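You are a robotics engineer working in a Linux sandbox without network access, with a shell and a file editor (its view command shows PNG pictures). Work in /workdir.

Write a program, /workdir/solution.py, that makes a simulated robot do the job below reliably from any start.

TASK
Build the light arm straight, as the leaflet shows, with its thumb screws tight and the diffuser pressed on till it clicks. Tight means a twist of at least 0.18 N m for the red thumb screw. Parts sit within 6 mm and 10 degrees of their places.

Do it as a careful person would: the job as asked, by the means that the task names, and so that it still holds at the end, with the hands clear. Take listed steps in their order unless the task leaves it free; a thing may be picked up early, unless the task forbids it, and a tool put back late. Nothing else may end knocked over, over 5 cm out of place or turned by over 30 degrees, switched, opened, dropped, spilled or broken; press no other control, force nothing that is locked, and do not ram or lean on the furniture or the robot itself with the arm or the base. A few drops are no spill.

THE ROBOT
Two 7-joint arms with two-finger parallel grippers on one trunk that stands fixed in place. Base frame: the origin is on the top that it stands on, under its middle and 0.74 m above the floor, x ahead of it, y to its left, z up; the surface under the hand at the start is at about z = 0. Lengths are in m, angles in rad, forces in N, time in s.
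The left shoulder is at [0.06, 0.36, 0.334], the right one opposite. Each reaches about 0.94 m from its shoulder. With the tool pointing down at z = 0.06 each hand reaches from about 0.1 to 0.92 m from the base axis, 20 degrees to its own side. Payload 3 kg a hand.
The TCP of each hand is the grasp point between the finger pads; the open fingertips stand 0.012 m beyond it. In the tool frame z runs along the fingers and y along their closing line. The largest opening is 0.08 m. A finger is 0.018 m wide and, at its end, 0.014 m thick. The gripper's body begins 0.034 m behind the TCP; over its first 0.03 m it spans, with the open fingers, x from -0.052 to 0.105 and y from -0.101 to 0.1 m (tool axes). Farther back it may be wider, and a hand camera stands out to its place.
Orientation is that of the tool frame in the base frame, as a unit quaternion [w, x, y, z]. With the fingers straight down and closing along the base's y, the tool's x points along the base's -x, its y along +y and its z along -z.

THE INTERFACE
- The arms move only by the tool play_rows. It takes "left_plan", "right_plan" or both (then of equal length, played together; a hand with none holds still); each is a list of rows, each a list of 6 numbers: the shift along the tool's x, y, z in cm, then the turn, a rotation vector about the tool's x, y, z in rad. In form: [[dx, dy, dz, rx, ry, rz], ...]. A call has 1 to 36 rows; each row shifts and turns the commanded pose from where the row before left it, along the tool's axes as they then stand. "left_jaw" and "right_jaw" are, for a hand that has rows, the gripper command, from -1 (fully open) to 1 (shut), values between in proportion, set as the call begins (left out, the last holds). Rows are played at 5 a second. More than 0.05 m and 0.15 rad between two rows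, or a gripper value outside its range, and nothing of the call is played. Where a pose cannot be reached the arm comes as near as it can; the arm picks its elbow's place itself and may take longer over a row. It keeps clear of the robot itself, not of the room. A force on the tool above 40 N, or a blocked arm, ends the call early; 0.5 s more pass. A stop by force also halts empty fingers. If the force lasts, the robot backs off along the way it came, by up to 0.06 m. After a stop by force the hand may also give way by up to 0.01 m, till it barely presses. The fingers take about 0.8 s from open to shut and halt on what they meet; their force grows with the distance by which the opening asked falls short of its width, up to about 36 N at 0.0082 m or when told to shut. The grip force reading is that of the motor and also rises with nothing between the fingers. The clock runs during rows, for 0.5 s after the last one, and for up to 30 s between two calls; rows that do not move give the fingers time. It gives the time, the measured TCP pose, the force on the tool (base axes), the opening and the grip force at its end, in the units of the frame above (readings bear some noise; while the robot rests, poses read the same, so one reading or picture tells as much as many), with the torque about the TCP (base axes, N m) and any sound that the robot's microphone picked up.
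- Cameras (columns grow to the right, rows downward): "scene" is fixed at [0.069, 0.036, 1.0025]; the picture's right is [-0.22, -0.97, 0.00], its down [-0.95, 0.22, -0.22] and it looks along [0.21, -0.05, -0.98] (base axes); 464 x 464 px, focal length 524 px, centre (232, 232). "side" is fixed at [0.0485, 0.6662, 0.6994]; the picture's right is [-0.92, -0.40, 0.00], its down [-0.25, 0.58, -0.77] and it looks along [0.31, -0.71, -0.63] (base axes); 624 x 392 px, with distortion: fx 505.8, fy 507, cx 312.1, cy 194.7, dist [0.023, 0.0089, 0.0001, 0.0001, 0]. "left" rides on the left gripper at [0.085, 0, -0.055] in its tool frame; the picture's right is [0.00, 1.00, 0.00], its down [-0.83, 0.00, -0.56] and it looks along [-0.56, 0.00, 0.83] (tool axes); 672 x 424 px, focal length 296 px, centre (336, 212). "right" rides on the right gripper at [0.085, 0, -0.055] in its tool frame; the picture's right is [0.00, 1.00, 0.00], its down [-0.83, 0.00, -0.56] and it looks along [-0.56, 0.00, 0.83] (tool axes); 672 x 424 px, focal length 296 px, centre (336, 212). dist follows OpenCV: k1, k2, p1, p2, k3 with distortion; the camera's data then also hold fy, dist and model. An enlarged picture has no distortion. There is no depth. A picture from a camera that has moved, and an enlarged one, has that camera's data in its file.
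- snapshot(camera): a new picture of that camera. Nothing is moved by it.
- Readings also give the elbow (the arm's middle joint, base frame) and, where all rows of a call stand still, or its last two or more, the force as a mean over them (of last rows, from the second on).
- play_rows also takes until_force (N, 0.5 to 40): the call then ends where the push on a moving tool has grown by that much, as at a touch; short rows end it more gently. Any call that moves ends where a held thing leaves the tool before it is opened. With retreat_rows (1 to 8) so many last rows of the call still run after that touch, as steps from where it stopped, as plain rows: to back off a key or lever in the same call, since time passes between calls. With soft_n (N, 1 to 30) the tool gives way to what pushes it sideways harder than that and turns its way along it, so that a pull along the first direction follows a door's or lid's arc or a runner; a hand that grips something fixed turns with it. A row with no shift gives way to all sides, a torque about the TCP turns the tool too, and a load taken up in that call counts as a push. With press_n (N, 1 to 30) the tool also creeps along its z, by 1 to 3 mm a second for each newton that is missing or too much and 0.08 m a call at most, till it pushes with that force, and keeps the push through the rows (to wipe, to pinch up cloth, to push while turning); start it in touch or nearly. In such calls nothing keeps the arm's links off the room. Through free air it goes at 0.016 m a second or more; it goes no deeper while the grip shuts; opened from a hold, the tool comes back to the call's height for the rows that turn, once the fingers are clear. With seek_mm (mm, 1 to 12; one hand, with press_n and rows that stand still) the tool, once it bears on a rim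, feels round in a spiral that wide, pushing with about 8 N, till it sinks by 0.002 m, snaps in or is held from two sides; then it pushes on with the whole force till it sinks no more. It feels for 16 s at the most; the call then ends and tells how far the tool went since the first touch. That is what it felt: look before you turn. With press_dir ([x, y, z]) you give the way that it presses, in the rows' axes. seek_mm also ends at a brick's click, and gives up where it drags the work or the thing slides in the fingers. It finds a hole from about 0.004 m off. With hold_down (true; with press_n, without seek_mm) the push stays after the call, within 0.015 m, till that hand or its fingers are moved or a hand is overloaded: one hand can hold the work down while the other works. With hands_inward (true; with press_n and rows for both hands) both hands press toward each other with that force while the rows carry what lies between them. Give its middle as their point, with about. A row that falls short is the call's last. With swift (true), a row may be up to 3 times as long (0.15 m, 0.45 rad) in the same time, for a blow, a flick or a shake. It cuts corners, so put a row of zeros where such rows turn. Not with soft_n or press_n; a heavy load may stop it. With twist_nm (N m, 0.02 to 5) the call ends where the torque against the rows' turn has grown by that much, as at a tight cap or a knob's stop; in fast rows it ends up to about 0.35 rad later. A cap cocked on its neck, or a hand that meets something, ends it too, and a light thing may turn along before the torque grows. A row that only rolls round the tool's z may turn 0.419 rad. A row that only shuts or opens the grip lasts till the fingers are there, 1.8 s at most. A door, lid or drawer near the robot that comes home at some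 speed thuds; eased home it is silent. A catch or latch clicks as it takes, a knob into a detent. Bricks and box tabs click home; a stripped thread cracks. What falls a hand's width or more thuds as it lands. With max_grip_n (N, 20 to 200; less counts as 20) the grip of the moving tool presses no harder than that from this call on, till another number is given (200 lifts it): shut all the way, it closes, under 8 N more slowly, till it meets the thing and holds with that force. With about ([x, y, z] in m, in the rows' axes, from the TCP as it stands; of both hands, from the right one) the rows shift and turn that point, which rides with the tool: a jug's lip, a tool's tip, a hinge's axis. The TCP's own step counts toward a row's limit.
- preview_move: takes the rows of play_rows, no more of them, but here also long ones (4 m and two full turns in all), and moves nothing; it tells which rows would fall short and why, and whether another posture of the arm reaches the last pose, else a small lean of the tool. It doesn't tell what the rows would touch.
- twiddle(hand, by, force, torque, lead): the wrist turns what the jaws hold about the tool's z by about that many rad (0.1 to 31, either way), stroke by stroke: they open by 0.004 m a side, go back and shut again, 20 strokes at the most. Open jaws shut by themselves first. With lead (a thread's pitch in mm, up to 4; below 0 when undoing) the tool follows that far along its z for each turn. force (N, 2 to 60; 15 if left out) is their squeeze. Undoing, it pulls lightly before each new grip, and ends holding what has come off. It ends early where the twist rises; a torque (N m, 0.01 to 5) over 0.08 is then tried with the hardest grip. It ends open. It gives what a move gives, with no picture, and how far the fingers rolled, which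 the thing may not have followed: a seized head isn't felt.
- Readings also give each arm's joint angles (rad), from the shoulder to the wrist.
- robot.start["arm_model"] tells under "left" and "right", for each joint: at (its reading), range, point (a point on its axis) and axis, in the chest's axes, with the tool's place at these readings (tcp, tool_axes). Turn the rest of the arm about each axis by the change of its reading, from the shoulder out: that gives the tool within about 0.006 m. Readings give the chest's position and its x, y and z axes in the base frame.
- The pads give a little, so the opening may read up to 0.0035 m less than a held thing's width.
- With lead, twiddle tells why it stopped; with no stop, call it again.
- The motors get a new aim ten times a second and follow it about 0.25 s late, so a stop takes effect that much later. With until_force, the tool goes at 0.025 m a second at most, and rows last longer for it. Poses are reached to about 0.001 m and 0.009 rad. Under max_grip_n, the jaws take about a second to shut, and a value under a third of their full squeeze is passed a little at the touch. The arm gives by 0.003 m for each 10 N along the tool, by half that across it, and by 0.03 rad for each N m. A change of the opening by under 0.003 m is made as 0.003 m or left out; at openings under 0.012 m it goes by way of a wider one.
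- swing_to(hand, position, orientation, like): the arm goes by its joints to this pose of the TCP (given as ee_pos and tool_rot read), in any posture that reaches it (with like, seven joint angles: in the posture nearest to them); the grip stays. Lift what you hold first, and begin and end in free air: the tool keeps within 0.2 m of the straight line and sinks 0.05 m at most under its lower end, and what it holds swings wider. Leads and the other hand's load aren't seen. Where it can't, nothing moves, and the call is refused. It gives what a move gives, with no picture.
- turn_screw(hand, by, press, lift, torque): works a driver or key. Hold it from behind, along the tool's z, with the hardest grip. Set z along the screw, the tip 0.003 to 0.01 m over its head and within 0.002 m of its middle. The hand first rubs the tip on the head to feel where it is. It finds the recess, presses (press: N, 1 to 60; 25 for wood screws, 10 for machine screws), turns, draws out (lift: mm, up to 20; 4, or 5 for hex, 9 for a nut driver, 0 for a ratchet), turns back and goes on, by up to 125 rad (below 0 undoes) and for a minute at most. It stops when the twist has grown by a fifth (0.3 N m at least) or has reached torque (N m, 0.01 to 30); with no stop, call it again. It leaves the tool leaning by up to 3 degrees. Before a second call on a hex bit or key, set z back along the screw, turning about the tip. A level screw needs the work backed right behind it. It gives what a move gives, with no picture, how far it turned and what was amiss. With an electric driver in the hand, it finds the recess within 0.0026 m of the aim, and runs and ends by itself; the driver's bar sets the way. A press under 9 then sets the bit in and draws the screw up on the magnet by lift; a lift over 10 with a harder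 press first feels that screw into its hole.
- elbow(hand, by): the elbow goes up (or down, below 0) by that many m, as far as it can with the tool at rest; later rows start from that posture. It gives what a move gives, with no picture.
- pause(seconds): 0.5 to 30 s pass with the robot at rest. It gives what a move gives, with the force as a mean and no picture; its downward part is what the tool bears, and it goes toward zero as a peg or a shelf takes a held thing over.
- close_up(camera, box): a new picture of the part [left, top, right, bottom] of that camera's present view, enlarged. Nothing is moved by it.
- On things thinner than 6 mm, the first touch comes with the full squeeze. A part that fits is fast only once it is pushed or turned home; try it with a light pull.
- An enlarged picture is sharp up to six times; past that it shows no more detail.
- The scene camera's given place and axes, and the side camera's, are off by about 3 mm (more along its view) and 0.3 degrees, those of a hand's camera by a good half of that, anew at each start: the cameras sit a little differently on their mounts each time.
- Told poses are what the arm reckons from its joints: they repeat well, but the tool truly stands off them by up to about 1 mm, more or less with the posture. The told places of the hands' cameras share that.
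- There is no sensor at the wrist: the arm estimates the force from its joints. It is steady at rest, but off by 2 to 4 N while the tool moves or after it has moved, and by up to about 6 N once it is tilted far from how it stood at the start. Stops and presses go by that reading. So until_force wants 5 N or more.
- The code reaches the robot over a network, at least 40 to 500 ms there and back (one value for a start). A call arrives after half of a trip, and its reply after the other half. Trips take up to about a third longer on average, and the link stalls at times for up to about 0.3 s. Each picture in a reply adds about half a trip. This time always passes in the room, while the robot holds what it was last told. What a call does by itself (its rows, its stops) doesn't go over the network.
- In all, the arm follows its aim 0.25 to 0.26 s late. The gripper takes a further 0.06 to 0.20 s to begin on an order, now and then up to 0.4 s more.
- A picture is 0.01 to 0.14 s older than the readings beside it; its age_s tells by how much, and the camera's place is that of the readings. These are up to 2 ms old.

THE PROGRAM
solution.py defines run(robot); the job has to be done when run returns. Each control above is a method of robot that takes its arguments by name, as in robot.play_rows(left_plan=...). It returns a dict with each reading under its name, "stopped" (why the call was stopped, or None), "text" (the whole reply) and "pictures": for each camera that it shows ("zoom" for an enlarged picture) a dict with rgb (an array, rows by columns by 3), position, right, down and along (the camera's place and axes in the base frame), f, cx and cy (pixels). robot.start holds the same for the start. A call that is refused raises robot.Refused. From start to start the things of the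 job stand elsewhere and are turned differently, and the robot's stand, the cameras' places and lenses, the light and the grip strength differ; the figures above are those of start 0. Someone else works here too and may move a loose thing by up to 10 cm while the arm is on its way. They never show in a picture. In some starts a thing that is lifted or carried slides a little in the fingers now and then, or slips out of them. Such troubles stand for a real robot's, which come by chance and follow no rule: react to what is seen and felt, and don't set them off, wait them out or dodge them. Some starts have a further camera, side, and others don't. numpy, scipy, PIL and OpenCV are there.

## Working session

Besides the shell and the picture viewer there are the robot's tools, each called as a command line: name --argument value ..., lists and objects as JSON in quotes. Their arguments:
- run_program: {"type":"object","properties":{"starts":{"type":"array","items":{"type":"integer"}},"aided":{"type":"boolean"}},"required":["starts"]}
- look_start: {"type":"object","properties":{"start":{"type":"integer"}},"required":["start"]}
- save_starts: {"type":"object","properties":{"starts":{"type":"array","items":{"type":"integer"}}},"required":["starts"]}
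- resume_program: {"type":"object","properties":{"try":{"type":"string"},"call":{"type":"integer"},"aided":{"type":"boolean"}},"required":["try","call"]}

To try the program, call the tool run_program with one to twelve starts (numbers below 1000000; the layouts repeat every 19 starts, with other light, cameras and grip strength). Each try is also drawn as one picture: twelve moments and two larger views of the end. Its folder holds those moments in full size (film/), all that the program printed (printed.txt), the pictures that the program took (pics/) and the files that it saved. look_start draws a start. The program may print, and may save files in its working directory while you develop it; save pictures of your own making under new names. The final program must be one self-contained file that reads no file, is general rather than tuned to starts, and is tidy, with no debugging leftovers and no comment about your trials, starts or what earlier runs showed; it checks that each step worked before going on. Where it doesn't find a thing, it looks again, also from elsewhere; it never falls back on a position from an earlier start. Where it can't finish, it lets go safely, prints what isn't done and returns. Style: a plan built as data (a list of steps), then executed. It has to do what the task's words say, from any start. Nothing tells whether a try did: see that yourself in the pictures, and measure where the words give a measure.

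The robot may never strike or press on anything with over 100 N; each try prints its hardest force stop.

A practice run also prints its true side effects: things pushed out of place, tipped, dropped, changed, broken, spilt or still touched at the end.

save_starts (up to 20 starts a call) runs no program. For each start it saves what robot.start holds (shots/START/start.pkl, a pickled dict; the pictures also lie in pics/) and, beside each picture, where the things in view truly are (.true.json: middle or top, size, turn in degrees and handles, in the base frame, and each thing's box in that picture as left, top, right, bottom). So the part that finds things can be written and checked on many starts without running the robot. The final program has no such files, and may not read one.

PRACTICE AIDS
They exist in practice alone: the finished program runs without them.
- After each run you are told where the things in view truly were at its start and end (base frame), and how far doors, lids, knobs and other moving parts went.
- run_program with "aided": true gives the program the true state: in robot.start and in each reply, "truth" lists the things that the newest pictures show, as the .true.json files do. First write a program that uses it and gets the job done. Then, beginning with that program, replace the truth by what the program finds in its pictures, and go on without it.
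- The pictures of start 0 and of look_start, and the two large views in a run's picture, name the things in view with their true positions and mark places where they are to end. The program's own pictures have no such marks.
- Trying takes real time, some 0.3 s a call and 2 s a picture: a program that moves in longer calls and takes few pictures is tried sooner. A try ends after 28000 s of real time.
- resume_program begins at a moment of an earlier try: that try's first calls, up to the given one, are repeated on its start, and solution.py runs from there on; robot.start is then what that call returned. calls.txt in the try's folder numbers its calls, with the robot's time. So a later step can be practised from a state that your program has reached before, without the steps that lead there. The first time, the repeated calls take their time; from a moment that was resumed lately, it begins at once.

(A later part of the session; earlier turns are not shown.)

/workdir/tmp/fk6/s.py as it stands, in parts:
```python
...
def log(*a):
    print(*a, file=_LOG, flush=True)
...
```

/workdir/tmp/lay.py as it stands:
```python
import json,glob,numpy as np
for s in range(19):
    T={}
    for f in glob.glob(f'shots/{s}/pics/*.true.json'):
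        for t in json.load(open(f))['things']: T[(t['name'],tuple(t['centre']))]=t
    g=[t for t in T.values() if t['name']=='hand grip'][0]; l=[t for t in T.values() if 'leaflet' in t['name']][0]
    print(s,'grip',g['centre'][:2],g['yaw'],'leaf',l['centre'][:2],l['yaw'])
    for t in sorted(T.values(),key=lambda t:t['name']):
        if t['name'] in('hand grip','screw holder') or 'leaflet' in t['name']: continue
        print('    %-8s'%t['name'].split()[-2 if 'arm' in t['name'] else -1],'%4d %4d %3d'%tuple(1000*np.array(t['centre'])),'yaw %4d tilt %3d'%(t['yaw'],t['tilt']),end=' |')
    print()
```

```bash
cd /workdir && python3 tmp/lay.py 2>&1 | head -200
```

```text
0 grip [0.365, 0.146] -90.0 leaf [0.628, 0.018] -90.0
    blue      274  220  17 yaw  -30 tilt   0 |    screw     420   87  21 yaw   48 tilt  90 |    screw     509  -37  13 yaw  -15 tilt  90 |    screw     263 -123  21 yaw -157 tilt  90 |    gold      283   -9  17 yaw   68 tilt   0 |    lamp      238  126  18 yaw   36 tilt   0 |    diffuser  301 -199  16 yaw  -71 tilt   0 |
1 grip [0.365, 0.146] -90.0 leaf [0.616, 0.059] -86.0
    arm       345   30   8 yaw  -90 tilt   0 |    blue      265   77  17 yaw  138 tilt   0 |    screw     455   36  13 yaw   83 tilt  91 |    screw     390  -49  20 yaw  -22 tilt  90 |    screw     447 -300   9 yaw   -4 tilt  72 |    gold      283  -73  17 yaw  160 tilt   0 |    lamp      459 -192  18 yaw  106 tilt   0 |    diffuser  345 -136  16 yaw  102 tilt   0 |
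2 grip [0.365, 0.146] -90.0 leaf [0.578, 0.018] -90.0
    arm       345   30   8 yaw  -90 tilt   0 |    blue      232  262  17 yaw -108 tilt   0 |    screw     418   86  21 yaw -146 tilt  90 |    screw     414  154  21 yaw   46 tilt  90 |    screw     469 -237  13 yaw  -21 tilt  58 |    gold      380  -12  17 yaw  -98 tilt   0 |    lamp      261 -218  18 yaw  -13 tilt   0 |    diffuser  344 -239  16 yaw -165 tilt   0 |
3 grip [0.365, 0.196] -90.0 leaf [0.613, 0.111] -88.0
    arm       345   80   8 yaw  -90 tilt   0 |    blue      274  310  17 yaw -143 tilt   0 |    screw     380   50  21 yaw -174 tilt  90 |    screw     449  119  17 yaw   -8 tilt  71 |    screw     335 -139  17 yaw   97 tilt  72 |    gold      333   -5  17 yaw  177 tilt   0 |    lamp      224 -115  18 yaw   26 tilt   0 |    diffuser  228   82  16 yaw -127 tilt   0 |
4 grip [0.365, 0.046] -90.0 leaf [0.6, -0.042] -93.0
    arm       345  -70   8 yaw  -90 tilt   0 |    blue      269   44  17 yaw    7 tilt   0 |    screw     444  -68  21 yaw   47 tilt  90 |    screw     413   48  17 yaw  107 tilt  72 |    screw     455 -320  13 yaw   88 tilt  91 |    gold      324  -71  17 yaw  -15 tilt   0 |    lamp      337 -226  18 yaw  140 tilt   0 |    diffuser  241 -336  14 yaw   73 tilt  17 |
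5 grip [0.365, 0.096] -90.0 leaf [0.606, -0.022] -87.0
    arm       345  -20   8 yaw  -90 tilt   0 |    blue      217  139  15 yaw   28 tilt  13 |    screw     403   91  21 yaw -107 tilt  90 |    screw     427   30  17 yaw   12 tilt  72 |    screw     321 -162  21 yaw  -82 tilt  90 |    gold      309  -12  17 yaw  124 tilt   0 |    lamp      371 -129  18 yaw  -80 tilt   0 |    diffuser  502 -309   8 yaw    6 tilt   0 |
6 grip [0.365, 0.196] -90.0 leaf [0.616, 0.062] -88.0
    arm       345   80   8 yaw  -90 tilt   0 |    blue      283  209  17 yaw  105 tilt   0 |    screw     486   22  12 yaw -153 tilt  90 |    screw     404  110  17 yaw  149 tilt  72 |    screw     358 -180  21 yaw  108 tilt  90 |    gold      309  -13  17 yaw  -66 tilt   0 |    lamp      447 -159  18 yaw  136 tilt   0 |    diffuser  308 -201  14 yaw -107 tilt  15 |
7 grip [0.315, 0.096] -90.0 leaf [0.546, 0.009] -87.0
    arm       295  -20   8 yaw  -90 tilt   0 |    blue      292  213  17 yaw  -39 tilt   0 |    screw     397   79  21 yaw   82 tilt  90 |    screw     371  -12  21 yaw  119 tilt  90 |    screw     408 -286  13 yaw   99 tilt  91 |    gold      271   33  17 yaw   86 tilt   0 |    lamp      172   46  18 yaw  -11 tilt   0 |    diffuser  304 -250  16 yaw   87 tilt   0 |
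8 grip [0.365, 0.046] -90.0 leaf [0.615, -0.076] -86.0
    arm       345  -70   8 yaw  -90 tilt   0 |    blue      200  198   9 yaw  -85 tilt   0 |    screw     432  -11  17 yaw -139 tilt  72 |    screw     433 -150  36 yaw  -90 tilt   0 |    screw     382 -330  13 yaw   -1 tilt  91 |    gold      334  -68  17 yaw  161 tilt   0 |    lamp      200 -262  14 yaw   26 tilt  11 |    diffuser  265 -345  15 yaw    6 tilt  17 |
9 grip [0.365, 0.146] -90.0 leaf [0.617, 0.04] -89.0
    arm       345   30   8 yaw  -90 tilt   0 |    blue      287  223  17 yaw   25 tilt   0 |    screw     487   10   9 yaw   22 tilt  72 |    screw     429   56  17 yaw -124 tilt  72 |    screw     371 -180  21 yaw   38 tilt  90 |    gold      312  -30  17 yaw  166 tilt   0 |    lamp      216   66  15 yaw   62 tilt  23 |    diffuser  301 -250  14 yaw  -62 tilt  14 |
10 grip [0.365, 0.146] -90.0 leaf [0.611, -0.014] -95.0
    arm       345   30   8 yaw  -90 tilt   0 |    blue      135  186   9 yaw  113 tilt   0 |    screw     496   31  23 yaw    0 tilt 180 |    screw     364    1  31 yaw  -95 tilt 180 |    screw     226 -117  14 yaw -125 tilt  63 |    gold      300   49  17 yaw  165 tilt   0 |    lamp      215 -233  15 yaw   57 tilt  20 |    diffuser  380 -210  16 yaw  175 tilt   0 |
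11 grip [0.315, 0.146] -90.0 leaf [0.571, 0.043] -87.0
    arm       295   30   8 yaw  -90 tilt   0 |    blue      194   70  17 yaw   10 tilt   0 |    screw     395  151  17 yaw   83 tilt  72 |    screw     459   10   9 yaw   -8 tilt  72 |    screw     159 -192   9 yaw  -28 tilt  72 |    gold      274  -40  17 yaw  -76 tilt   0 |    lamp      254 -270  10 yaw    8 tilt   0 |    diffuser  313 -184  16 yaw  -61 tilt   0 |
12 grip [0.315, 0.096] -90.0 leaf [0.565, -0.063] -90.0
    arm       295  -20   8 yaw  -90 tilt   0 |    blue      401   90  17 yaw  129 tilt   0 |    screw     456  -26   9 yaw   10 tilt  72 |    screw     445  -66  23 yaw  -22 tilt 180 |    screw     338 -323  23 yaw  -91 tilt 180 |    gold      267    1  17 yaw  -22 tilt   0 |    lamp      269 -296  17 yaw  -89 tilt  12 |    diffuser  135 -217   8 yaw -115 tilt   0 |
13 grip [0.365, 0.146] -90.0 leaf [0.603, 0.008] -90.0
    arm       345   30   8 yaw  -90 tilt   0 |    blue      254  131  17 yaw  -25 tilt   0 |    screw     418   75  21 yaw -128 tilt  90 |    screw     449  128  17 yaw    7 tilt  72 |    screw     517 -247  13 yaw  -64 tilt  90 |    gold      334  -32  17 yaw    8 tilt   0 |    lamp      287 -237  18 yaw -173 tilt   0 |    diffuser  383 -246  15 yaw -167 tilt  18 |
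14 grip [0.365, 0.146] -90.0 leaf [0.612, 0.084] -85.0
    arm       345   30   8 yaw  -90 tilt   0 |    blue      235  267  17 yaw   27 tilt   0 |    screw     421  152  17 yaw  112 tilt  72 |    screw     358  -23  31 yaw -126 tilt 180 |    screw     458 -301   9 yaw  -35 tilt  72 |    gold      277   77  17 yaw   29 tilt   0 |    lamp      312 -200  18 yaw -132 tilt   0 |    diffuser  210  -57  13 yaw  119 tilt  12 |
15 grip [0.365, 0.196] -90.0 leaf [0.59, 0.029] -89.0
    arm       345   80   8 yaw  -90 tilt   0 |    blue      245  -31  17 yaw -150 tilt   0 |    screw     433   44  36 yaw  -90 tilt   0 |    screw     408  100  21 yaw -124 tilt  90 |    screw     419 -189  13 yaw   -5 tilt  91 |    gold      354   34  17 yaw  152 tilt   0 |    lamp      357  -57  18 yaw    0 tilt   0 |    diffuser  262  102  16 yaw   27 tilt   0 |
16 grip [0.315, 0.196] -90.0 leaf [0.557, 0.12] -88.0
    arm       295   80   8 yaw  -90 tilt   0 |    blue      212  147  17 yaw  -81 tilt   0 |    screw     352  137  21 yaw   91 tilt  90 |    screw     432   68  13 yaw   33 tilt  90 |    screw     141 -238  12 yaw  -58 tilt  90 |    gold      236   35  17 yaw   26 tilt   0 |    lamp      234  -79  18 yaw   47 tilt   0 |    diffuser  136  -66   8 yaw  -50 tilt   0 |
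17 grip [0.365, 0.146] -90.0 leaf [0.607, 0.057] -84.0
    arm       345   30   8 yaw  -90 tilt   0 |    blue      300  259  17 yaw  165 tilt   0 |    screw     426   35  21 yaw -111 tilt  90 |    screw     423   96  21 yaw  144 tilt  90 |    screw     195 -171  13 yaw -161 tilt  90 |    gold      328   13  17 yaw  -70 tilt   0 |    lamp      158 -255  10 yaw   87 tilt   0 |    diffuser  285 -226  16 yaw  -87 tilt   0 |
18 grip [0.315, 0.196] -90.0 leaf [0.557, 0.077] -90.0
    arm       295   80   8 yaw  -90 tilt   0 |    blue      189  220  17 yaw   34 tilt   0 |    screw     406  192  13 yaw   81 tilt  91 |    screw     433  146  12 yaw  -15 tilt  90 |    screw     345 -248  13 yaw   47 tilt  90 |    gold      288   47  17 yaw  100 tilt   0 |    lamp      170  125  18 yaw  -36 tilt   0 |    diffuser  162 -157  13 yaw -109 tilt  13 |
```

run_program --starts '[0,1,15]'

```text
start 0: the program ran to its end; ended at 634 s after 295 calls; force stops 0; side effects: none; picture: runs/012_start0/film.png
truly, at the start (base frame, m): long blue arm middle [0.274, 0.22, 0.017], turned -30.0 degrees; short gold arm middle [0.283, -0.009, 0.017], turned 68.0 degrees; video lamp middle [0.238, 0.126, 0.018], turned 36.0 degrees; red thumb screw middle [0.42, 0.087, 0.021], turned 48.0 degrees; red thumb screw middle [0.509, -0.037, 0.013], turned -15.0 degrees; red thumb screw middle [0.263, -0.123, 0.021], turned -157.0 degrees; white diffuser middle [0.301, -0.199, 0.016], turned -71.0 degrees; light arm leaflet middle [0.628, 0.018, 0.133], turned -90.0 degrees; screw holder middle [0.433, -0.05, 0.019], turned -90.0 degrees; hand grip middle [0.365, 0.146, 0.019], turned -90.0 degrees
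truly, at the end (base frame, m): long blue arm middle [0.365, 0.053, 0.017], turned -91.0 degrees; short gold arm middle [0.283, -0.009, 0.017], turned 68.0 degrees; video lamp middle [0.238, 0.125, 0.018], turned 36.0 degrees; red thumb screw middle [0.366, 0.093, 0.031], turned -142.0 degrees; red thumb screw middle [0.509, -0.037, 0.013], turned -15.0 degrees; red thumb screw middle [0.263, -0.123, 0.021], turned -158.0 degrees; white diffuser middle [0.301, -0.199, 0.016], turned -71.0 degrees; hand grip middle [0.366, 0.145, 0.019], turned -90.0 degrees
Done: find the board and the hand grip
Done: slide the long blue arm into the grip
Trying to stand the first thumb screw in its joint: the red thumb screw is no longer where it was
Done: stand the first thumb screw in its joint
Trying to tighten the first thumb screw: the red thumb screw is not down on the joint
Trying to tighten the first thumb screw: the red thumb screw is not down on the joint
Trying to tighten the first thumb screw: the red thumb screw is not down on the joint
Trying to tighten the first thumb screw: the red thumb screw is not down on the joint
Trying to tighten the first thumb screw: the red thumb screw is not down on the joint
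Trying to tighten the first thumb screw: the red thumb screw is not down on the joint
Not done: tighten the first thumb screw
Not done: slide the short gold arm into the blue one
Not done: stand the second thumb screw in its joint
Not done: tighten the second thumb screw
Not done: slide the lamp into the gold arm
Not done: stand the third thumb screw in its joint
Not done: tighten the third thumb screw
Not done: set the diffuser on the lamp
Not done: press the diffuser on till it clicks

start 1: the program ran to its end; ended at 650 s after 312 calls; force stops 0; side effects: none; picture: runs/012_start1/film.png
truly, at the start (base frame, m): long blue arm middle [0.265, 0.077, 0.017], turned 138.0 degrees; short gold arm middle [0.283, -0.073, 0.017], turned 160.0 degrees; video lamp middle [0.459, -0.192, 0.018], turned 106.0 degrees; red thumb screw middle [0.455, 0.036, 0.013], turned 83.0 degrees; red thumb screw middle [0.39, -0.049, 0.02], turned -22.0 degrees; red thumb screw middle [0.447, -0.3, 0.009], turned -4.0 degrees; white diffuser middle [0.345, -0.136, 0.016], turned 102.0 degrees; light arm leaflet middle [0.616, 0.059, 0.133], turned -86.0 degrees; hand grip middle [0.365, 0.146, 0.019], turned -90.0 degrees; screw holder middle [0.433, -0.05, 0.019], turned -90.0 degrees; light arm board middle [0.345, 0.03, 0.008], turned -90.0 degrees
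truly, at the end (base frame, m): long blue arm middle [0.364, 0.05, 0.017], turned -91.0 degrees; short gold arm middle [0.282, -0.074, 0.017], turned 160.0 degrees; video lamp middle [0.459, -0.193, 0.018], turned 106.0 degrees; red thumb screw middle [0.455, 0.036, 0.013], turned 87.0 degrees; red thumb screw middle [0.365, 0.091, 0.031], turned -121.0 degrees; red thumb screw middle [0.447, -0.3, 0.009], turned -4.0 degrees; white diffuser middle [0.345, -0.137, 0.016], turned 102.0 degrees; hand grip middle [0.365, 0.143, 0.019], turned -90.0 degrees
Done: find the board and the hand grip
Trying to slide the long blue arm into the grip: the long blue arm does not sit right in its joint
Done: slide the long blue arm into the grip
Done: stand the first thumb screw in its joint
Trying to tighten the first thumb screw: the red thumb screw is not down on the joint
Trying to tighten the first thumb screw: the red thumb screw is not down on the joint
Trying to tighten the first thumb screw: the red thumb screw is not down on the joint
Trying to tighten the first thumb screw: the red thumb screw is not down on the joint
Trying to tighten the first thumb screw: the red thumb screw is not down on the joint
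Trying to tighten the first thumb screw: the red thumb screw is not down on the joint
Not done: tighten the first thumb screw
Not done: slide the short gold arm into the blue one
Not done: stand the second thumb screw in its joint
Not done: tighten the second thumb screw
Not done: slide the lamp into the gold arm
Not done: stand the third thumb screw in its joint
Not done: tighten the third thumb screw
Not done: set the diffuser on the lamp
Not done: press the diffuser on till it clicks

start 15: the program ran to its end; ended at 1030 s after 541 calls; force stops 0; side effects: none; picture: runs/012_start15/film.png
truly, at the start (base frame, m): long blue arm middle [0.245, -0.031, 0.017], turned -150.0 degrees; short gold arm middle [0.354, 0.034, 0.017], turned 152.0 degrees; video lamp middle [0.357, -0.057, 0.018], turned 0.0 degrees; red thumb screw middle [0.433, 0.044, 0.036], turned -90.0 degrees; red thumb screw middle [0.408, 0.1, 0.021], turned -124.0 degrees; red thumb screw middle [0.419, -0.189, 0.013], turned -5.0 degrees; white diffuser middle [0.262, 0.102, 0.016], turned 27.0 degrees; light arm leaflet middle [0.59, 0.029, 0.133], turned -89.0 degrees; screw holder middle [0.433, 0.0, 0.019], turned -90.0 degrees; light arm board middle [0.345, 0.08, 0.008], turned -90.0 degrees; hand grip middle [0.365, 0.196, 0.019], turned -90.0 degrees
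truly, at the end (base frame, m): long blue arm middle [0.363, 0.102, 0.017], turned -91.0 degrees; short gold arm middle [0.18, 0.18, 0.009], turned 135.0 degrees; video lamp middle [0.356, -0.058, 0.018], turned 0.0 degrees; red thumb screw middle [0.19, -0.127, 0.013], turned -68.0 degrees; red thumb screw middle [0.179, 0.028, 0.013], turned -90.0 degrees; red thumb screw middle [0.364, 0.142, 0.031], turned -142.0 degrees; white diffuser middle [0.261, 0.101, 0.016], turned 27.0 degrees; hand grip middle [0.364, 0.195, 0.019], turned -90.0 degrees
Done: find the board and the hand grip
Trying to slide the long blue arm into the grip: the long blue arm does not slide into its joint
Trying to slide the long blue arm into the grip: the left hand did not get hold of the long blue arm
Done: slide the long blue arm into the grip
Done: stand the first thumb screw in its joint
Trying to tighten the first thumb screw: the red thumb screw is not down on the joint
Trying to tighten the first thumb screw: the red thumb screw is not down on the joint
Trying to tighten the first thumb screw: the red thumb screw is not down on the joint
Trying to tighten the first thumb screw: the red thumb screw is not down on the joint
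Trying to tighten the first thumb screw: the red thumb screw is not down on the joint
Trying to tighten the first thumb screw: the red thumb screw is not down on the joint
Not done: tighten the first thumb screw
Not done: slide the short gold arm into the blue one
Not done: stand the second thumb screw in its joint
Not done: tighten the second thumb screw
Not done: slide the lamp into the gold arm
Not done: stand the third thumb screw in its joint
Not done: tighten the third thumb screw
Not done: set the diffuser on the lamp
Not done: press the diffuser on till it clicks
```

```bash
cd /workdir; cat > lg.sh <<'E'
#!/bin/bash
# usage: lg.sh run [from] [to]
grep -v "^ *[0-9.]* pause" runs/$1/log.txt | cut -c1-${W:-210} | sed -n "${2:-1},${3:-10000}p"
E
chmod +x lg.sh; ./lg.sh 012_start0 1 215
```

```text
     0.9 play_rows left {'left_plan': 1} -> [452.2 314.3 352.7] F[0.0, 0.1, 0.0] w 0.0799 gf 0  (0.6s)
     2.1 play_rows right {'right_plan': 2} -> [ 654.7 -164.3  330.1] F[1.2, -2.0, 0.6] w 0.0799 gf 0  (0.8s)
     3.3 swing_to left {} -> [420.  390.2 330. ] F[-0.1, 1.4, 1.0] w 0.0799 gf 0 q[-0.01 -0.58 -0.07  2.64 -0.04  1.09 -0.05] (0.7s)
     5.7 swing_to right {} -> [ 420.  -380.3  329.8] F[1.6, -2.0, 0.1] w 0.0799 gf 0 q[-0.04 -0.59 -0.02  2.64 -0.02  1.08 -0.04] (1.7s)
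     6.7 play_rows left {'left_plan': 1, 'left_jaw': -1.0} -> [420.1 389.9 330. ] F[-0.2, 1.6, 0.8] w 0.0799 gf 0  (0.8s)
  view 1 left f 409
CALIBRATED left [-0.91  0.5  -0.25] [-0.9  0.   0.4] [0.1s cpu]
     9.9 play_rows right {'right_plan': 1, 'right_jaw': -1.0} -> [ 420.1 -380.1  329.9] F[1.9, -1.7, 0.0] w 0.0799 gf 0  (0.7s)
  view 2 right f 408
CALIBRATED right [-0.63  0.31  1.04] [-1.3  0.   0.4] [0.1s cpu]
  view 3 scene f 524
    17.0 swing_to left {} -> [346.3 149.4 114.6] F[-0.2, 2.4, 1.6] w 0.0799 gf 0 q[ 0.48 -0.07  0.16  2.87  0.02  0.35  0.63] (1.7s)
  view 4 left f 757
GRIP [365.1   93.38   8.44] yaw -89.83 up [ 0.001 -0.001  1.   ] leaflet [531.59  17.78   0.02] yaw 0.17 up [-0.  0.  1.] scene error [-0.83 -0.96 -0.02] yaw 0.18 up [ 0. -0.  1.] [0.4s cpu]
===== Done: find the board and the hand grip
SURVEY
    21.0 swing_to left {} -> [419.3 390.8 330. ] F[0.6, 0.9, 1.2] w 0.0799 gf 0 q[-0.07 -0.58 -0.01  2.64 -0.01  1.09 -0.07] (1.6s)
  view 5 scene f 850
     identify red thumb screw 0.87 [435.09  70.95  25.68] yaw -160.24 up [ 0.722 -0.588  0.365]
     identify red thumb screw 0.95 [503.03 -58.16  12.  ] yaw 166.45 up [ 0.964 -0.266 -0.002]
     identify long blue arm 0.94 [274.78 221.5   10.7 ] yaw -30.70 up [0.035 0.261 0.965]
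     identify short gold arm 0.93 [285.01 -10.47   9.85] yaw 69.27 up [-0.027 -0.204  0.979]
     identify video lamp 0.90 [247.77 131.78   8.56] yaw 36.21 up [ 0.023 -0.001  1.   ]
  view 6 scene f 826
     identify red thumb screw 0.86 [ 271.3  -144.37   24.54] yaw 72.02 up [0.907 0.253 0.336]
     identify white diffuser 0.97 [ 300.23 -197.28   14.06] yaw 3.03 up [-0.186  0.188  0.964]
SURVEYED thumb [421.  86.  17.]; thumb [508. -36.  12.]; blue [273. 220.  19.]; gold [283. -10.  18.]; lamp [237. 124.  18.]; thumb [ 263. -125.   17.]; diffuser [ 302. -199.   22.] [2.6s cpu]
INSPECT long blue arm [274.78 221.5   10.7 ] yaw -30.70 up [0.035 0.261 0.965]
    30.6 swing_to right {} -> [253.5 184.3 120.6] F[2.2, -1.5, 0.5] w 0.0799 gf 0 q[ 0.94  0.42  0.28  2.11 -0.19  0.63  0.32] (2.8s)
  view 7 right f 1030
     identify long blue arm 0.98 [272.97 220.01   7.64] yaw -29.79 up [-0.  0.  1.]
INSPECTED [1.2s cpu]
PICKING long blue arm goal: right tool [273.  220.   22.4] z [-0.  0. -1.] y [-0.5  -0.87 -0.  ] lean 0 open 29 cost 0.48 | grasp [ 0.   0.  14.8] z [ 0.  0. -1.] w 15.4 [0.2s cpu]
    37.4 swing_to right {} -> [272.8 220.3 114.8] F[1.2, -1.4, -0.1] w 0.0799 gf 0 q[ 0.9   0.54  0.33  1.95 -0.26  0.7  -1.23] (3.5s)
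    39.2 play_rows right {'right_plan': 1, 'right_jaw': 0.2649999999999999} -> [272.8 220.3 114.7] F[1.1, -1.4, -0.1] w 0.0295 gf 0  (1.0s)
  view 8 right f 698
REFIT True long blue arm share 0.88 (1) [271.72 221.07   7.03] yaw -30.09 up [0.01  0.018 1.   ] moved [-1.4   0.97 -0.61] 1.2deg [0.1s cpu]
    42.0 play_rows right {'right_plan': 1} -> [270.6 219.1 114.9] F[1.1, -0.5, 0.5] w 0.0295 gf 0  (0.7s)
    45.7 play_rows right {'right_plan': 3, 'until_force': 10} -> [271.1 220.5  42.1] F[1.0, -1.6, -0.3] w 0.0295 gf 0  (2.5s)
    46.7 play_rows right {'right_plan': 1} -> [271.1 220.3  42.1] F[1.0, -1.6, -0.4] w 0.0295 gf 0  (0.8s)
    47.7 play_rows right {'right_plan': 1} -> [271.  221.3  40.8] F[1.1, -1.0, 0.2] w 0.0295 gf 0  (0.7s)
    48.7 play_rows right {'right_plan': 1} -> [272.3 220.3  42.6] F[0.6, -1.5, 0.5] w 0.0295 gf 0  (0.7s)
    50.3 play_rows right {'right_plan': 1, 'until_force': 10} -> [271.3 220.7  21.9] F[1.5, -0.5, -0.2] w 0.0295 gf 0  (1.1s)
    51.7 play_rows right {'right_plan': 1, 'right_jaw': 1.0, 'max_grip_n': 200} -> [271.3 220.7  22. ] F[1.6, -0.4, 0.1] w 0.0155 gf 37  (1.4s)
    54.1 play_rows right {'right_plan': 8} -> [270.2 219.5 116. ] F[0.2, -1.6, -1.2] w 0.0155 gf 36  (3.4s)
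  view 9 right f 425
HELD True long blue arm share 0.88 (1) [271.42 219.3  101.29] yaw -30.21 up [-0.004  0.011  1.   ] moved [ 1.09 -0.56  0.34] 0.9deg hold [ 1.11 -0.02 14.42] axis [ 0.014 -0.006 -1.   ] [0.1s cpu]
FETCHED right tool [365.2  29.7  22.4] z [ 0.01 -0.01 -1.  ] y [-1.   -0.   -0.01] lean 1 open 30 cost 0.50 | grasp [-1.3 -0.1 14.4] z [ 0.01  0.01 -1.  ] w 16.0 [0.4s cpu]
    58.5 swing_to right {} -> [363.7  30.5 114.9] F[1.7, -2.0, -0.6] w 0.0155 gf 36 q[ 0.78  0.24  0.13  2.41 -0.09  0.51 -0.6 ] (3.4s)
  view 10 right f 418
HELD True long blue arm share 0.88 (1) [363.81  29.17 100.49] yaw -89.77 up [ 0.002 -0.004  1.   ] moved [-0.04  0.   -0.01] 0.0deg hold [ 1.11  0.02 14.43] axis [ 0.013 -0.006 -1.   ] [0.1s cpu]
    62.3 play_rows right {'right_plan': 1} -> [364.6  29.4 114.8] F[0.6, -1.7, 0.9] w 0.0155 gf 36  (2.0s)
    68.2 play_rows right {'right_plan': 24, 'until_force': 8} -> [365.3  30.7  22.1] F[0.8, -0.6, -1.0] w 0.0155 gf 36  (7.7s)
         >> stopped in row 24 (right hand): the force on the tool changed by as much as was asked; the commanded pose now lies on the row's line, as far along as the tool got
         stopped: stopped in row 24 (right hand): the force on the tool changed by as much as was asked; the commanded pose now lies on the row's line, as far along as the tool got
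    69.4 play_rows right {'right_plan': 1, 'right_jaw': 0.25} -> [365.3  30.7  22.1] F[0.9, -0.6, -0.5] w 0.0304 gf 0  (1.1s)
    71.8 play_rows right {'right_plan': 8} -> [364.   30.1 114.3] F[1.0, -0.4, 0.1] w 0.0304 gf 0  (1.6s)
    74.2 swing_to right {} -> [ 420.2 -380.1  330.2] F[0.9, -1.5, -0.6] w 0.0304 gf 0 q[-0.02 -0.58 -0.03  2.64 -0.01  1.09 -0.04] (1.4s)
    76.5 swing_to left {} -> [365.   28.9 115.2] F[0.1, 1.3, 1.2] w 0.0799 gf 0 q[ 0.53  0.14  0.28  2.57 -0.1   0.44 -0.67] (1.7s)
    78.2 play_rows left {'left_plan': 1, 'left_jaw': 0.2649999999999999} -> [365.3  29.2 115.4] F[0.0, 1.3, 1.2] w 0.0299 gf 0  (0.8s)
  view 11 left f 701
REFIT True long blue arm share 0.94 (1) [366.01  29.13   7.35] yaw -89.42 up [ 0.003 -0.002  1.   ] moved [ 0.67 -0.23 -0.34] 0.3deg [0.1s cpu]
  view 12 left f 296
REFIT True hand grip share 0.88 (1) [364.83  93.73   8.25] yaw -89.82 up [ 0.001 -0.     1.   ] moved [-0.27  0.35 -0.2 ] 0.0deg [0.1s cpu]
    82.7 play_rows left {'left_plan': 1} -> [366.2  28.7 115.2] F[0.1, 0.8, 1.1] w 0.0299 gf 0  (0.8s)
    87.0 play_rows left {'left_plan': 4, 'until_force': 10} -> [366.3  29.3  26.8] F[1.2, 1.1, 2.2] w 0.0299 gf 0  (2.8s)
    88.1 play_rows left {'left_plan': 1} -> [366.2  29.4  26.9] F[1.2, 1.2, 2.1] w 0.0299 gf 0  (0.8s)
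    89.0 play_rows left {'left_plan': 1} -> [366.   28.4  27. ] F[1.3, 1.3, 2.2] w 0.0299 gf 0  (0.7s)
    90.0 play_rows left {'left_plan': 1} -> [365.1  29.5  26.9] F[0.7, 1.4, 2.0] w 0.0299 gf 0  (0.8s)
    91.2 play_rows left {'left_plan': 1, 'left_jaw': 1.0, 'max_grip_n': 200} -> [365.1  29.2  27. ] F[0.5, 1.5, 1.4] w 0.0151 gf 36  (1.3s)
    92.2 play_rows left {'left_plan': 1} -> [365.1  29.2  27. ] F[0.5, 1.4, 1.5] w 0.0151 gf 36  (1.4s)
  view 13 left f 546
REFIT True long blue arm share 0.88 (1) [365.15  28.19   7.78] yaw -90.23 up [ 0.003 -0.     1.   ] moved [ 0.05 -0.89 -0.22] 0.4deg [0.1s cpu]
  view 14 left f 296
REFIT True hand grip share 0.91 (1) [365.23  93.3    8.46] yaw -89.74 up [ 0.001 -0.     1.   ] moved [ 0.32 -0.43  0.2 ] 0.1deg [0.1s cpu]
    96.8 play_rows left {'left_plan': 1, 'until_force': 8} -> [365.1  29.2  27. ] F[0.8, 1.3, 1.7] w 0.0151 gf 36  (1.7s)
    97.8 play_rows left {'left_plan': 1, 'until_force': 8} -> [366.2  29.   26.8] F[0.5, 1.2, 1.8] w 0.0151 gf 36  (1.5s)
   100.3 play_rows left {'left_plan': 9, 'until_force': 8} -> [365.2  54.2  27. ] F[0.1, 0.8, 0.6] w 0.0151 gf 36  (4.1s)
  view 15 left f 553
REFIT True long blue arm share 0.89 (1) [365.19  53.79   8.18] yaw -89.58 up [-0.001  0.001  1.   ] moved [0.01 0.65 0.4 ] 0.2deg [0.1s cpu]
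     misfit 0.58 mm 0.27 deg [0.0s cpu]
     misfit 0.58 mm 0.27 deg [0.0s cpu]
   103.1 play_rows left {'left_plan': 1, 'until_force': 8} -> [365.1  54.1  27. ] F[0.0, 0.7, 0.6] w 0.0151 gf 36  (1.6s)
  view 16 left f 550
REFIT True long blue arm share 0.87 (1) [365.15  53.98   8.35] yaw -90.05 up [-0.004 -0.001  1.   ] moved [-0.    0.15  0.17] 0.1deg [0.1s cpu]
     misfit 0.59 mm 0.19 deg [0.0s cpu]
     misfit 0.59 mm 0.19 deg [0.0s cpu]
   105.9 play_rows left {'left_plan': 1, 'until_force': 8} -> [364.8  53.2  27. ] F[-1.3, 1.4, 4.1] w 0.0151 gf 36  (1.7s)
  view 17 left f 551
REFIT True long blue arm share 0.88 (1) [364.93  53.37   8.5 ] yaw -90.02 up [-0.005 -0.001  1.   ] moved [-0.02  0.19  0.15] 0.1deg [0.1s cpu]
     misfit 0.27 mm 0.17 deg [0.0s cpu]
     misfit 0.27 mm 0.17 deg [0.0s cpu]
   108.7 play_rows left {'left_plan': 1, 'until_force': 8} -> [365.9  52.9  26.9] F[0.3, 0.8, 0.7] w 0.0151 gf 36  (1.9s)
  view 18 left f 549
REFIT True long blue arm share 0.88 (1) [365.92  52.98   8.45] yaw -89.54 up [-0.005 -0.003  1.   ] moved [0.02 0.02 0.05] 0.1deg [0.1s cpu]
     misfit 0.60 mm 0.32 deg [0.0s cpu]
     misfit 0.60 mm 0.32 deg [0.0s cpu]
   111.5 play_rows left {'left_plan': 1, 'until_force': 8} -> [364.7  53.2  27. ] F[-0.1, 0.7, 1.4] w 0.0151 gf 36  (2.2s)
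  view 19 left f 549
REFIT True long blue arm share 0.87 (1) [364.79  53.39   8.62] yaw -90.06 up [-0.004 -0.003  1.   ] moved [-0.03  0.12  0.06] 0.1deg [0.1s cpu]
     misfit 0.35 mm 0.20 deg [0.0s cpu]
     misfit 0.35 mm 0.20 deg [0.0s cpu]
   114.5 play_rows left {'left_plan': 1, 'left_jaw': 0.2649999999999999} -> [364.8  53.2  26.9] F[0.2, 0.6, 1.0] w 0.0292 gf 0  (1.7s)
   116.9 play_rows left {'left_plan': 8} -> [364.6  54.3 115.1] F[0.6, 1.7, 0.0] w 0.0292 gf 0  (1.8s)
  view 20 left f 731
REFIT True long blue arm share 0.93 (1) [364.55  53.63   8.65] yaw -90.15 up [-0.005 -0.003  1.   ] moved [-0.24  0.23  0.03] 0.1deg [0.1s cpu]
     misfit 0.57 mm 0.29 deg [0.0s cpu]
===== Done: slide the long blue arm into the grip
SURVEY
   120.9 swing_to left {} -> [419.9 390.  330.4] F[0.5, 0.6, 0.9] w 0.0292 gf 0 q[-0.05 -0.58 -0.03  2.64 -0.02  1.09 -0.07] (1.6s)
  view 21 scene f 850
     identify red thumb screw 0.88 [436.41  71.55  20.2 ] yaw -115.22 up [ 0.984 -0.168 -0.052]
     identify red thumb screw 0.92 [502.85 -58.11  12.53] yaw 173.85 up [ 0.997 -0.081 -0.011]
     identify short gold arm 0.92 [285.27  -9.39  11.6 ] yaw -109.04 up [-0.101  0.224  0.969]
     identify video lamp 0.91 [247.73 131.78   8.48] yaw 36.27 up [0.02  0.001 1.   ]
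  view 22 scene f 826
     identify red thumb screw 0.87 [ 271.21 -144.22   24.9 ] yaw 72.25 up [0.901 0.258 0.348]
     identify white diffuser 0.97 [ 300.23 -197.23   14.11] yaw 2.68 up [-0.185  0.192  0.964]
SURVEYED thumb [420.  87.  21.]; thumb [508. -36.  13.]; gold [283. -10.  20.]; lamp [237. 124.  18.]; thumb [ 263. -125.   17.]; diffuser [ 302. -199.   22.] [1.6s cpu]
INSPECT red thumb screw [436.41  71.55  20.2 ] yaw -115.22 up [ 0.984 -0.168 -0.052]
   129.1 swing_to left {} -> [439.4 121.  120. ] F[0.2, 1.8, 1.3] w 0.0292 gf 0 q[ 0.31  0.13  0.24  2.57 -0.08  0.45 -1.48] (2.3s)
  view 23 left f 1496
     identify red thumb screw 0.86 [439.17  74.19  23.82] yaw 135.30 up [0.94  0.109 0.324]
INSPECTED [0.7s cpu]
PICKING red thumb screw goal: right tool [417.1  84.5  23.9] z [ 0.29 -0.14 -0.95] y [ 0.42  0.91 -0.  ] lean 19 open 24 cost 1.18 | grasp [  7.9   0.9 -23. ] z [-0.99 -0.12 -0.  ] w 10.0 [5.4s cpu]
   139.5 swing_to left {} -> [420.1 389.7 330.3] F[-0.1, 0.9, 1.1] w 0.0292 gf 0 q[-0.07 -0.58 -0.01  2.64 -0.    1.08 -0.08] (5.6s)
   142.9 swing_to right {} -> [416.8  84.9 115.5] F[0.2, -1.7, 0.2] w 0.0304 gf 0 q[ 1.19  0.4  -0.25  2.17 -0.44  0.56  1.76] (2.3s)
   144.4 play_rows right {'right_plan': 1, 'right_jaw': 0.4} -> [417.   84.4 115.4] F[0.2, -1.7, 0.2] w 0.0245 gf 0  (0.8s)
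  view 24 right f 1077
REFIT False red thumb screw share 0.24 (1) [439.17  74.19  23.82] yaw 135.30 up [0.94  0.109 0.324] moved [-2.06 -1.47 -0.27] 15.0deg [0.1s cpu]
   147.2 play_rows right {'right_plan': 1} -> [417.   84.4 115.4] F[0.1, -1.8, 0.2] w 0.0245 gf 0  (0.8s)
===== Trying to stand the first thumb screw in its joint: the red thumb screw is no longer where it was
SURVEY
   150.6 swing_to right {} -> [ 419.3 -380.2  329.9] F[1.1, -0.7, -0.9] w 0.0245 gf 0 q[ 0.02 -0.59 -0.07  2.64 -0.04  1.08 -0.02] (2.2s)
  view 25 scene f 850
     identify red thumb screw 0.86 [434.93  70.97  25.94] yaw -161.18 up [ 0.724 -0.582  0.37 ]
     identify red thumb screw 0.93 [502.97 -58.17  12.46] yaw -170.80 up [ 1.    -0.025 -0.011]
     identify short gold arm 0.92 [285.01 -10.54   9.89] yaw 69.21 up [-0.032 -0.206  0.978]
     identify video lamp 0.91 [247.77 131.78   8.58] yaw 36.27 up [ 0.023 -0.001  1.   ]
  view 26 scene f 826
     identify red thumb screw 0.87 [ 271.15 -144.2    25.2 ] yaw 72.81 up [0.9   0.255 0.353]
     identify white diffuser 0.97 [ 300.24 -197.24   14.08] yaw 2.88 up [-0.185  0.192  0.964]
SURVEYED thumb [421.  86.  18.]; thumb [508. -36.  13.]; gold [283. -10.  18.]; lamp [238. 124.  18.]; thumb [ 263. -125.   17.]; diffuser [ 302. -199.   22.] [1.7s cpu]
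INSPECT red thumb screw [434.93  70.97  25.94] yaw -161.18 up [ 0.724 -0.582  0.37 ]
   159.7 swing_to left {} -> [455.2 105.8 120.2] F[0.3, 0.6, 2.4] w 0.0292 gf 0 q[ 0.32  0.17  0.24  2.5  -0.09  0.47 -1.98] (3.5s)
  view 27 left f 1496
     identify red thumb screw 0.87 [436.1   72.23  19.95] yaw -113.98 up [ 0.975 -0.205 -0.08 ]
INSPECTED [0.7s cpu]
PICKING red thumb screw goal: right tool [419.6  88.6  25.8] z [ 0.07 -0.07 -1.  ] y [-0.7  -0.71  0.  ] lean 5 open 24 cost 0.55 | grasp [  3.9  -0.8 -23.7] z [-0.96  0.2   0.17] w 10.0 [3.2s cpu]
   168.6 swing_to left {} -> [419.6 390.7 330.3] F[-0.4, 1.4, 0.5] w 0.0292 gf 0 q[-0.07 -0.58 -0.01  2.64 -0.01  1.09 -0.08] (5.0s)
   171.4 swing_to right {} -> [419.2  89.2 114.8] F[0.4, -0.2, -0.2] w 0.0245 gf 0 q[ 0.66  0.43  0.25  2.11 -0.34  0.65 -1.2 ] (2.0s)
   172.7 play_rows right {'right_plan': 1, 'right_jaw': 0.4} -> [419.5  88.7 114.9] F[-0.1, 0.0, -0.6] w 0.0245 gf 0  (0.6s)
  view 28 right f 1270
REFIT True red thumb screw share 0.76 (1) [436.76  72.58  21.65] yaw -131.80 up [ 0.906 -0.424  0.003] moved [-0.28 -0.55 -0.16] 14.3deg [0.1s cpu]
   175.7 play_rows right {'right_plan': 2} -> [418.3  87.7 114.6] F[1.4, -1.5, -0.2] w 0.0245 gf 0  (1.1s)
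   179.3 play_rows right {'right_plan': 3, 'until_force': 10} -> [419.   88.1  44.7] F[0.5, -1.4, -0.7] w 0.0245 gf 0  (2.7s)
   180.3 play_rows right {'right_plan': 1} -> [418.9  88.2  46. ] F[1.8, -1.8, -0.8] w 0.0245 gf 0  (1.0s)
   181.3 play_rows right {'right_plan': 1} -> [418.9  88.3  45.9] F[0.9, 0.1, 0.3] w 0.0245 gf 0  (0.9s)
   182.3 play_rows right {'right_plan': 1} -> [419.   88.   45.8] F[1.5, -1.8, -0.2] w 0.0245 gf 0  (0.9s)
   183.9 play_rows right {'right_plan': 1, 'until_force': 10} -> [418.2  88.2  25.4] F[1.4, -2.0, 0.8] w 0.0245 gf 0  (1.4s)
   184.8 play_rows right {'right_plan': 1} -> [419.   88.   25.3] F[0.0, -1.6, -0.8] w 0.0245 gf 0  (0.8s)
   185.8 play_rows right {'right_plan': 1} -> [419.8  88.9  25.2] F[1.2, -1.1, -1.1] w 0.0245 gf 0  (0.7s)
   186.8 play_rows right {'right_plan': 1} -> [419.4  87.6  26.4] F[0.3, -2.7, 1.1] w 0.0245 gf 0  (0.8s)
   188.2 play_rows right {'right_plan': 1, 'right_jaw': 1.0, 'max_grip_n': 200} -> [419.   87.6  26.1] F[0.7, -1.9, 0.3] w 0.0088 gf 36  (1.6s)
   190.6 play_rows right {'right_plan': 8} -> [419.1  86.8 114.7] F[0.6, -1.0, -1.0] w 0.0088 gf 36  (3.9s)
  view 29 right f 643
HELD True red thumb screw share 0.87 (1) [437.87  69.85 111.35] yaw -130.32 up [ 0.848 -0.53  -0.02 ] moved [ 1.48 -1.57  0.74] 7.0deg hold [24.8   0.48  8.14] axis [0.981 0.013 0.196] [0.1s cpu]
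MEETING right 25 spread 101 [-0.71  0.59 -0.38] [0.2s cpu]
   196.1 swing_to right {} -> [390.7 -10.  140.1] F[2.3, 0.4, 0.1] w 0.0088 gf 36 q[0.34 0.32 0.26 2.24 0.72 1.08 0.28] (5.6s)
   197.4 swing_to right {} -> [351.7  -5.7 139.5] F[4.1, 0.1, -0.1] w 0.0088 gf 36 q[0.25 0.41 0.27 2.27 1.   1.31 0.49] (1.9s)
  view 30 right f 628
HELD True red thumb screw share 0.87 (1) [338.87   5.39 159.72] yaw 38.71 up [ 0.115 -0.547  0.829] moved [ 0.03 -0.23  0.23] 45.0deg hold [24.91  0.44  8.07] axis [0.979 0.018 0.204] [0.1s cpu]
   200.5 play_rows left {'left_plan': 1, 'left_jaw': 0.04000000000000015} -> [420.3 390.4 330. ] F[-0.4, 1.9, 0.8] w 0.0382 gf 0  (1.8s)
   202.4 swing_to left {} -> [425.6 216.  205.3] F[0.1, 1.4, 1.0] w 0.0382 gf 0 q[ 0.21 -0.32  0.18  2.83  0.43  0.46 -0.17] (2.4s)
   204.3 swing_to left {} -> [313.3  28.3 210.2] F[0.2, 1.8, 1.4] w 0.0382 gf 0 q[ 0.58 -0.2   0.61  2.92  0.8  -0.21 -0.31] (2.6s)
  view 31 left f 1323
OFFERED True red thumb screw share 0.89 (1) [335.58   8.36 158.31] yaw 39.62 up [ 0.112 -0.548  0.829] moved [-3.19  2.95 -1.3 ] 0.9deg [0.1s cpu]
   209.2 play_rows left {'left_plan': 2, 'until_force': 10} -> [326.6  16.3 175.6] F[0.2, 1.8, 1.6] w 0.0382 gf 0  (4.8s)
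   210.2 play_rows left {'left_plan': 1} -> [327.2  16.2 175.4] F[0.2, 2.3, 1.4] w 0.0382 gf 0  (1.4s)
   211.2 play_rows left {'left_plan': 1} -> [327.   16.1 175.6] F[0.2, 2.1, 1.5] w 0.0382 gf 0  (1.4s)
  view 32 left f 959
OFFERED True red thumb screw share 0.87 (1) [336.2    8.1  157.43] yaw 39.25 up [ 0.117 -0.537  0.835] moved [ 0.6  -0.06 -1.02] 0.8deg [0.1s cpu]
   214.7 play_rows left {'left_plan': 1, 'until_force': 10} -> [336.8   8.4 157.6] F[0.1, 1.7, 1.0] w 0.0382 gf 0  (2.7s)
   215.7 play_rows left {'left_plan': 1} -> [335.2   8.7 158.5] F[0.5, 1.8, 0.5] w 0.0382 gf 0  (1.6s)
   216.7 play_rows left {'left_plan': 1} -> [336.6   8.5 158.5] F[0.4, 1.7, 0.5] w 0.0382 gf 0  (1.3s)
   217.7 play_rows left {'left_plan': 1} -> [336.1   8.5 158.6] F[0.5, 1.6, 0.5] w 0.0382 gf 0  (1.5s)
   218.9 play_rows left {'left_plan': 1, 'left_jaw': 1.0, 'max_grip_n': 200} -> [334.9   8.8 158.4] F[0.6, 2.4, 0.4] w 0.0239 gf 36  (1.8s)
   220.1 play_rows right {'right_plan': 1, 'right_jaw': 0.42999999999999994} -> [351.7  -5.8 139.7] F[2.9, -1.0, 0.0] w 0.0229 gf 0  (1.8s)
   222.0 play_rows right {'right_plan': 6} -> [394.3 -41.6 162.7] F[5.0, 0.6, -0.7] w 0.0229 gf 0  (2.4s)
   224.6 swing_to right {} -> [ 420.1 -380.2  330.4] F[1.4, -1.4, 0.1] w 0.0229 gf 0 q[-0.05 -0.58 -0.    2.64 -0.    1.09 -0.05] (3.2s)
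  view 33 left f 731
HELD True red thumb screw share 0.88 (1) [337.45   6.58 157.2 ] yaw 77.71 up [-0.299 -0.47   0.83 ] moved [ 2.28 -1.67 -0.43] 45.2deg hold [-1.92  0.03  2.84] axis [ 0.003 -0.001 -1.   ] [0.1s cpu]
FETCHED left tool [364.8  95.4  62.2] z [-0.  0. -1.] y [ 1.   -0.04 -0.  ] lean 0 open 38 cost 0.31 | grasp [1.  1.6 2.8] z [ 0.  0. -1.] w 24.4 [5.2s cpu]
   228.3 swing_to left {} -> [404.5  77.6 135. ] F[-0.9, 0.9, 0.3] w 0.0239 gf 36 q[ 0.58  0.05  0.14  2.7   0.38  0.2  -0.76] (2.9s)
   229.9 swing_to left {} -> [364.5  95.5 114.7] F[-0.4, 0.6, 0.0] w 0.0239 gf 36 q[ 0.59  0.04  0.12  2.72 -0.01  0.39 -0.89] (2.1s)
  view 34 left f 922
REFIT True long blue arm share 0.96 (1) [364.87  54.03   9.14] yaw -90.06 up [-0.005 -0.003  1.   ] moved [0.32 0.4  0.49] 0.1deg [0.1s cpu]
  view 35 left f 378
REFIT True hand grip share 0.96 (1) [365.27  93.61   8.32] yaw -89.77 up [ 0.001 -0.     1.   ] moved [ 0.07  0.31 -0.15] 0.0deg [0.1s cpu]
     misfit 0.44 mm 0.20 deg [0.0s cpu]
  view 36 left f 754
HELD True red thumb screw share 0.88 (1) [364.83  93.6  111.89] yaw 30.23 up [ 0.003 -0.005  1.   ] moved [ 0.01 -0.04 -0.07] 0.2deg hold [-1.99 -0.01  2.91] axis [ 0.001 -0.003 -1.   ] [0.1s cpu]
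   237.3 play_rows left {'left_plan': 2, 'until_force': 10} -> [365.2  95.6  89.6] F[-0.7, 1.1, 0.4] w 0.0239 gf 36  (2.8s)
   238.3 play_rows left {'left_plan': 1} -> [365.3  95.6  89.8] F[-0.7, 1.0, 0.3] w 0.0239 gf 36  (1.3s)
   239.3 play_rows left {'left_plan': 1} -> [364.4  97.   89.6] F[-0.6, 0.9, 0.2] w 0.0239 gf 36  (1.2s)
   240.3 play_rows left {'left_plan': 1} -> [365.3  95.7  89.4] F[-0.6, 0.9, 0.0] w 0.0239 gf 36  (1.2s)
  view 37 left f 924
REFIT True long blue arm share 0.93 (1) [364.79  54.27   9.25] yaw -90.02 up [-0.005 -0.003  1.   ] moved [-0.08  0.25  0.11] 0.1deg [0.1s cpu]
  view 38 left f 754
HELD True red thumb screw share 0.87 (1) [365.1   93.71  86.52] yaw 30.27 up [-0.006  0.003  1.   ] moved [-0.02 -0.08 -0.07] 0.1deg hold [-2.09 -0.01  2.98] axis [ 0.001 -0.002 -1.   ] [0.1s cpu]
   245.1 play_rows left {'left_plan': 1, 'until_force': 10} -> [364.8  95.7  78.8] F[-0.2, 1.6, 1.0] w 0.0239 gf 37  (2.0s)
   246.1 play_rows left {'left_plan': 1} -> [365.2  97.   79.1] F[-0.3, 1.5, 0.8] w 0.0239 gf 36  (1.3s)
   247.0 play_rows left {'left_plan': 1} -> [364.9  95.8  78.9] F[-0.2, 1.5, 1.1] w 0.0239 gf 36  (1.1s)
   248.0 play_rows left {'left_plan': 1} -> [364.9  96.6  78.8] F[-0.7, 1.6, 1.3] w 0.0239 gf 37  (1.1s)
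  view 39 left f 910
```

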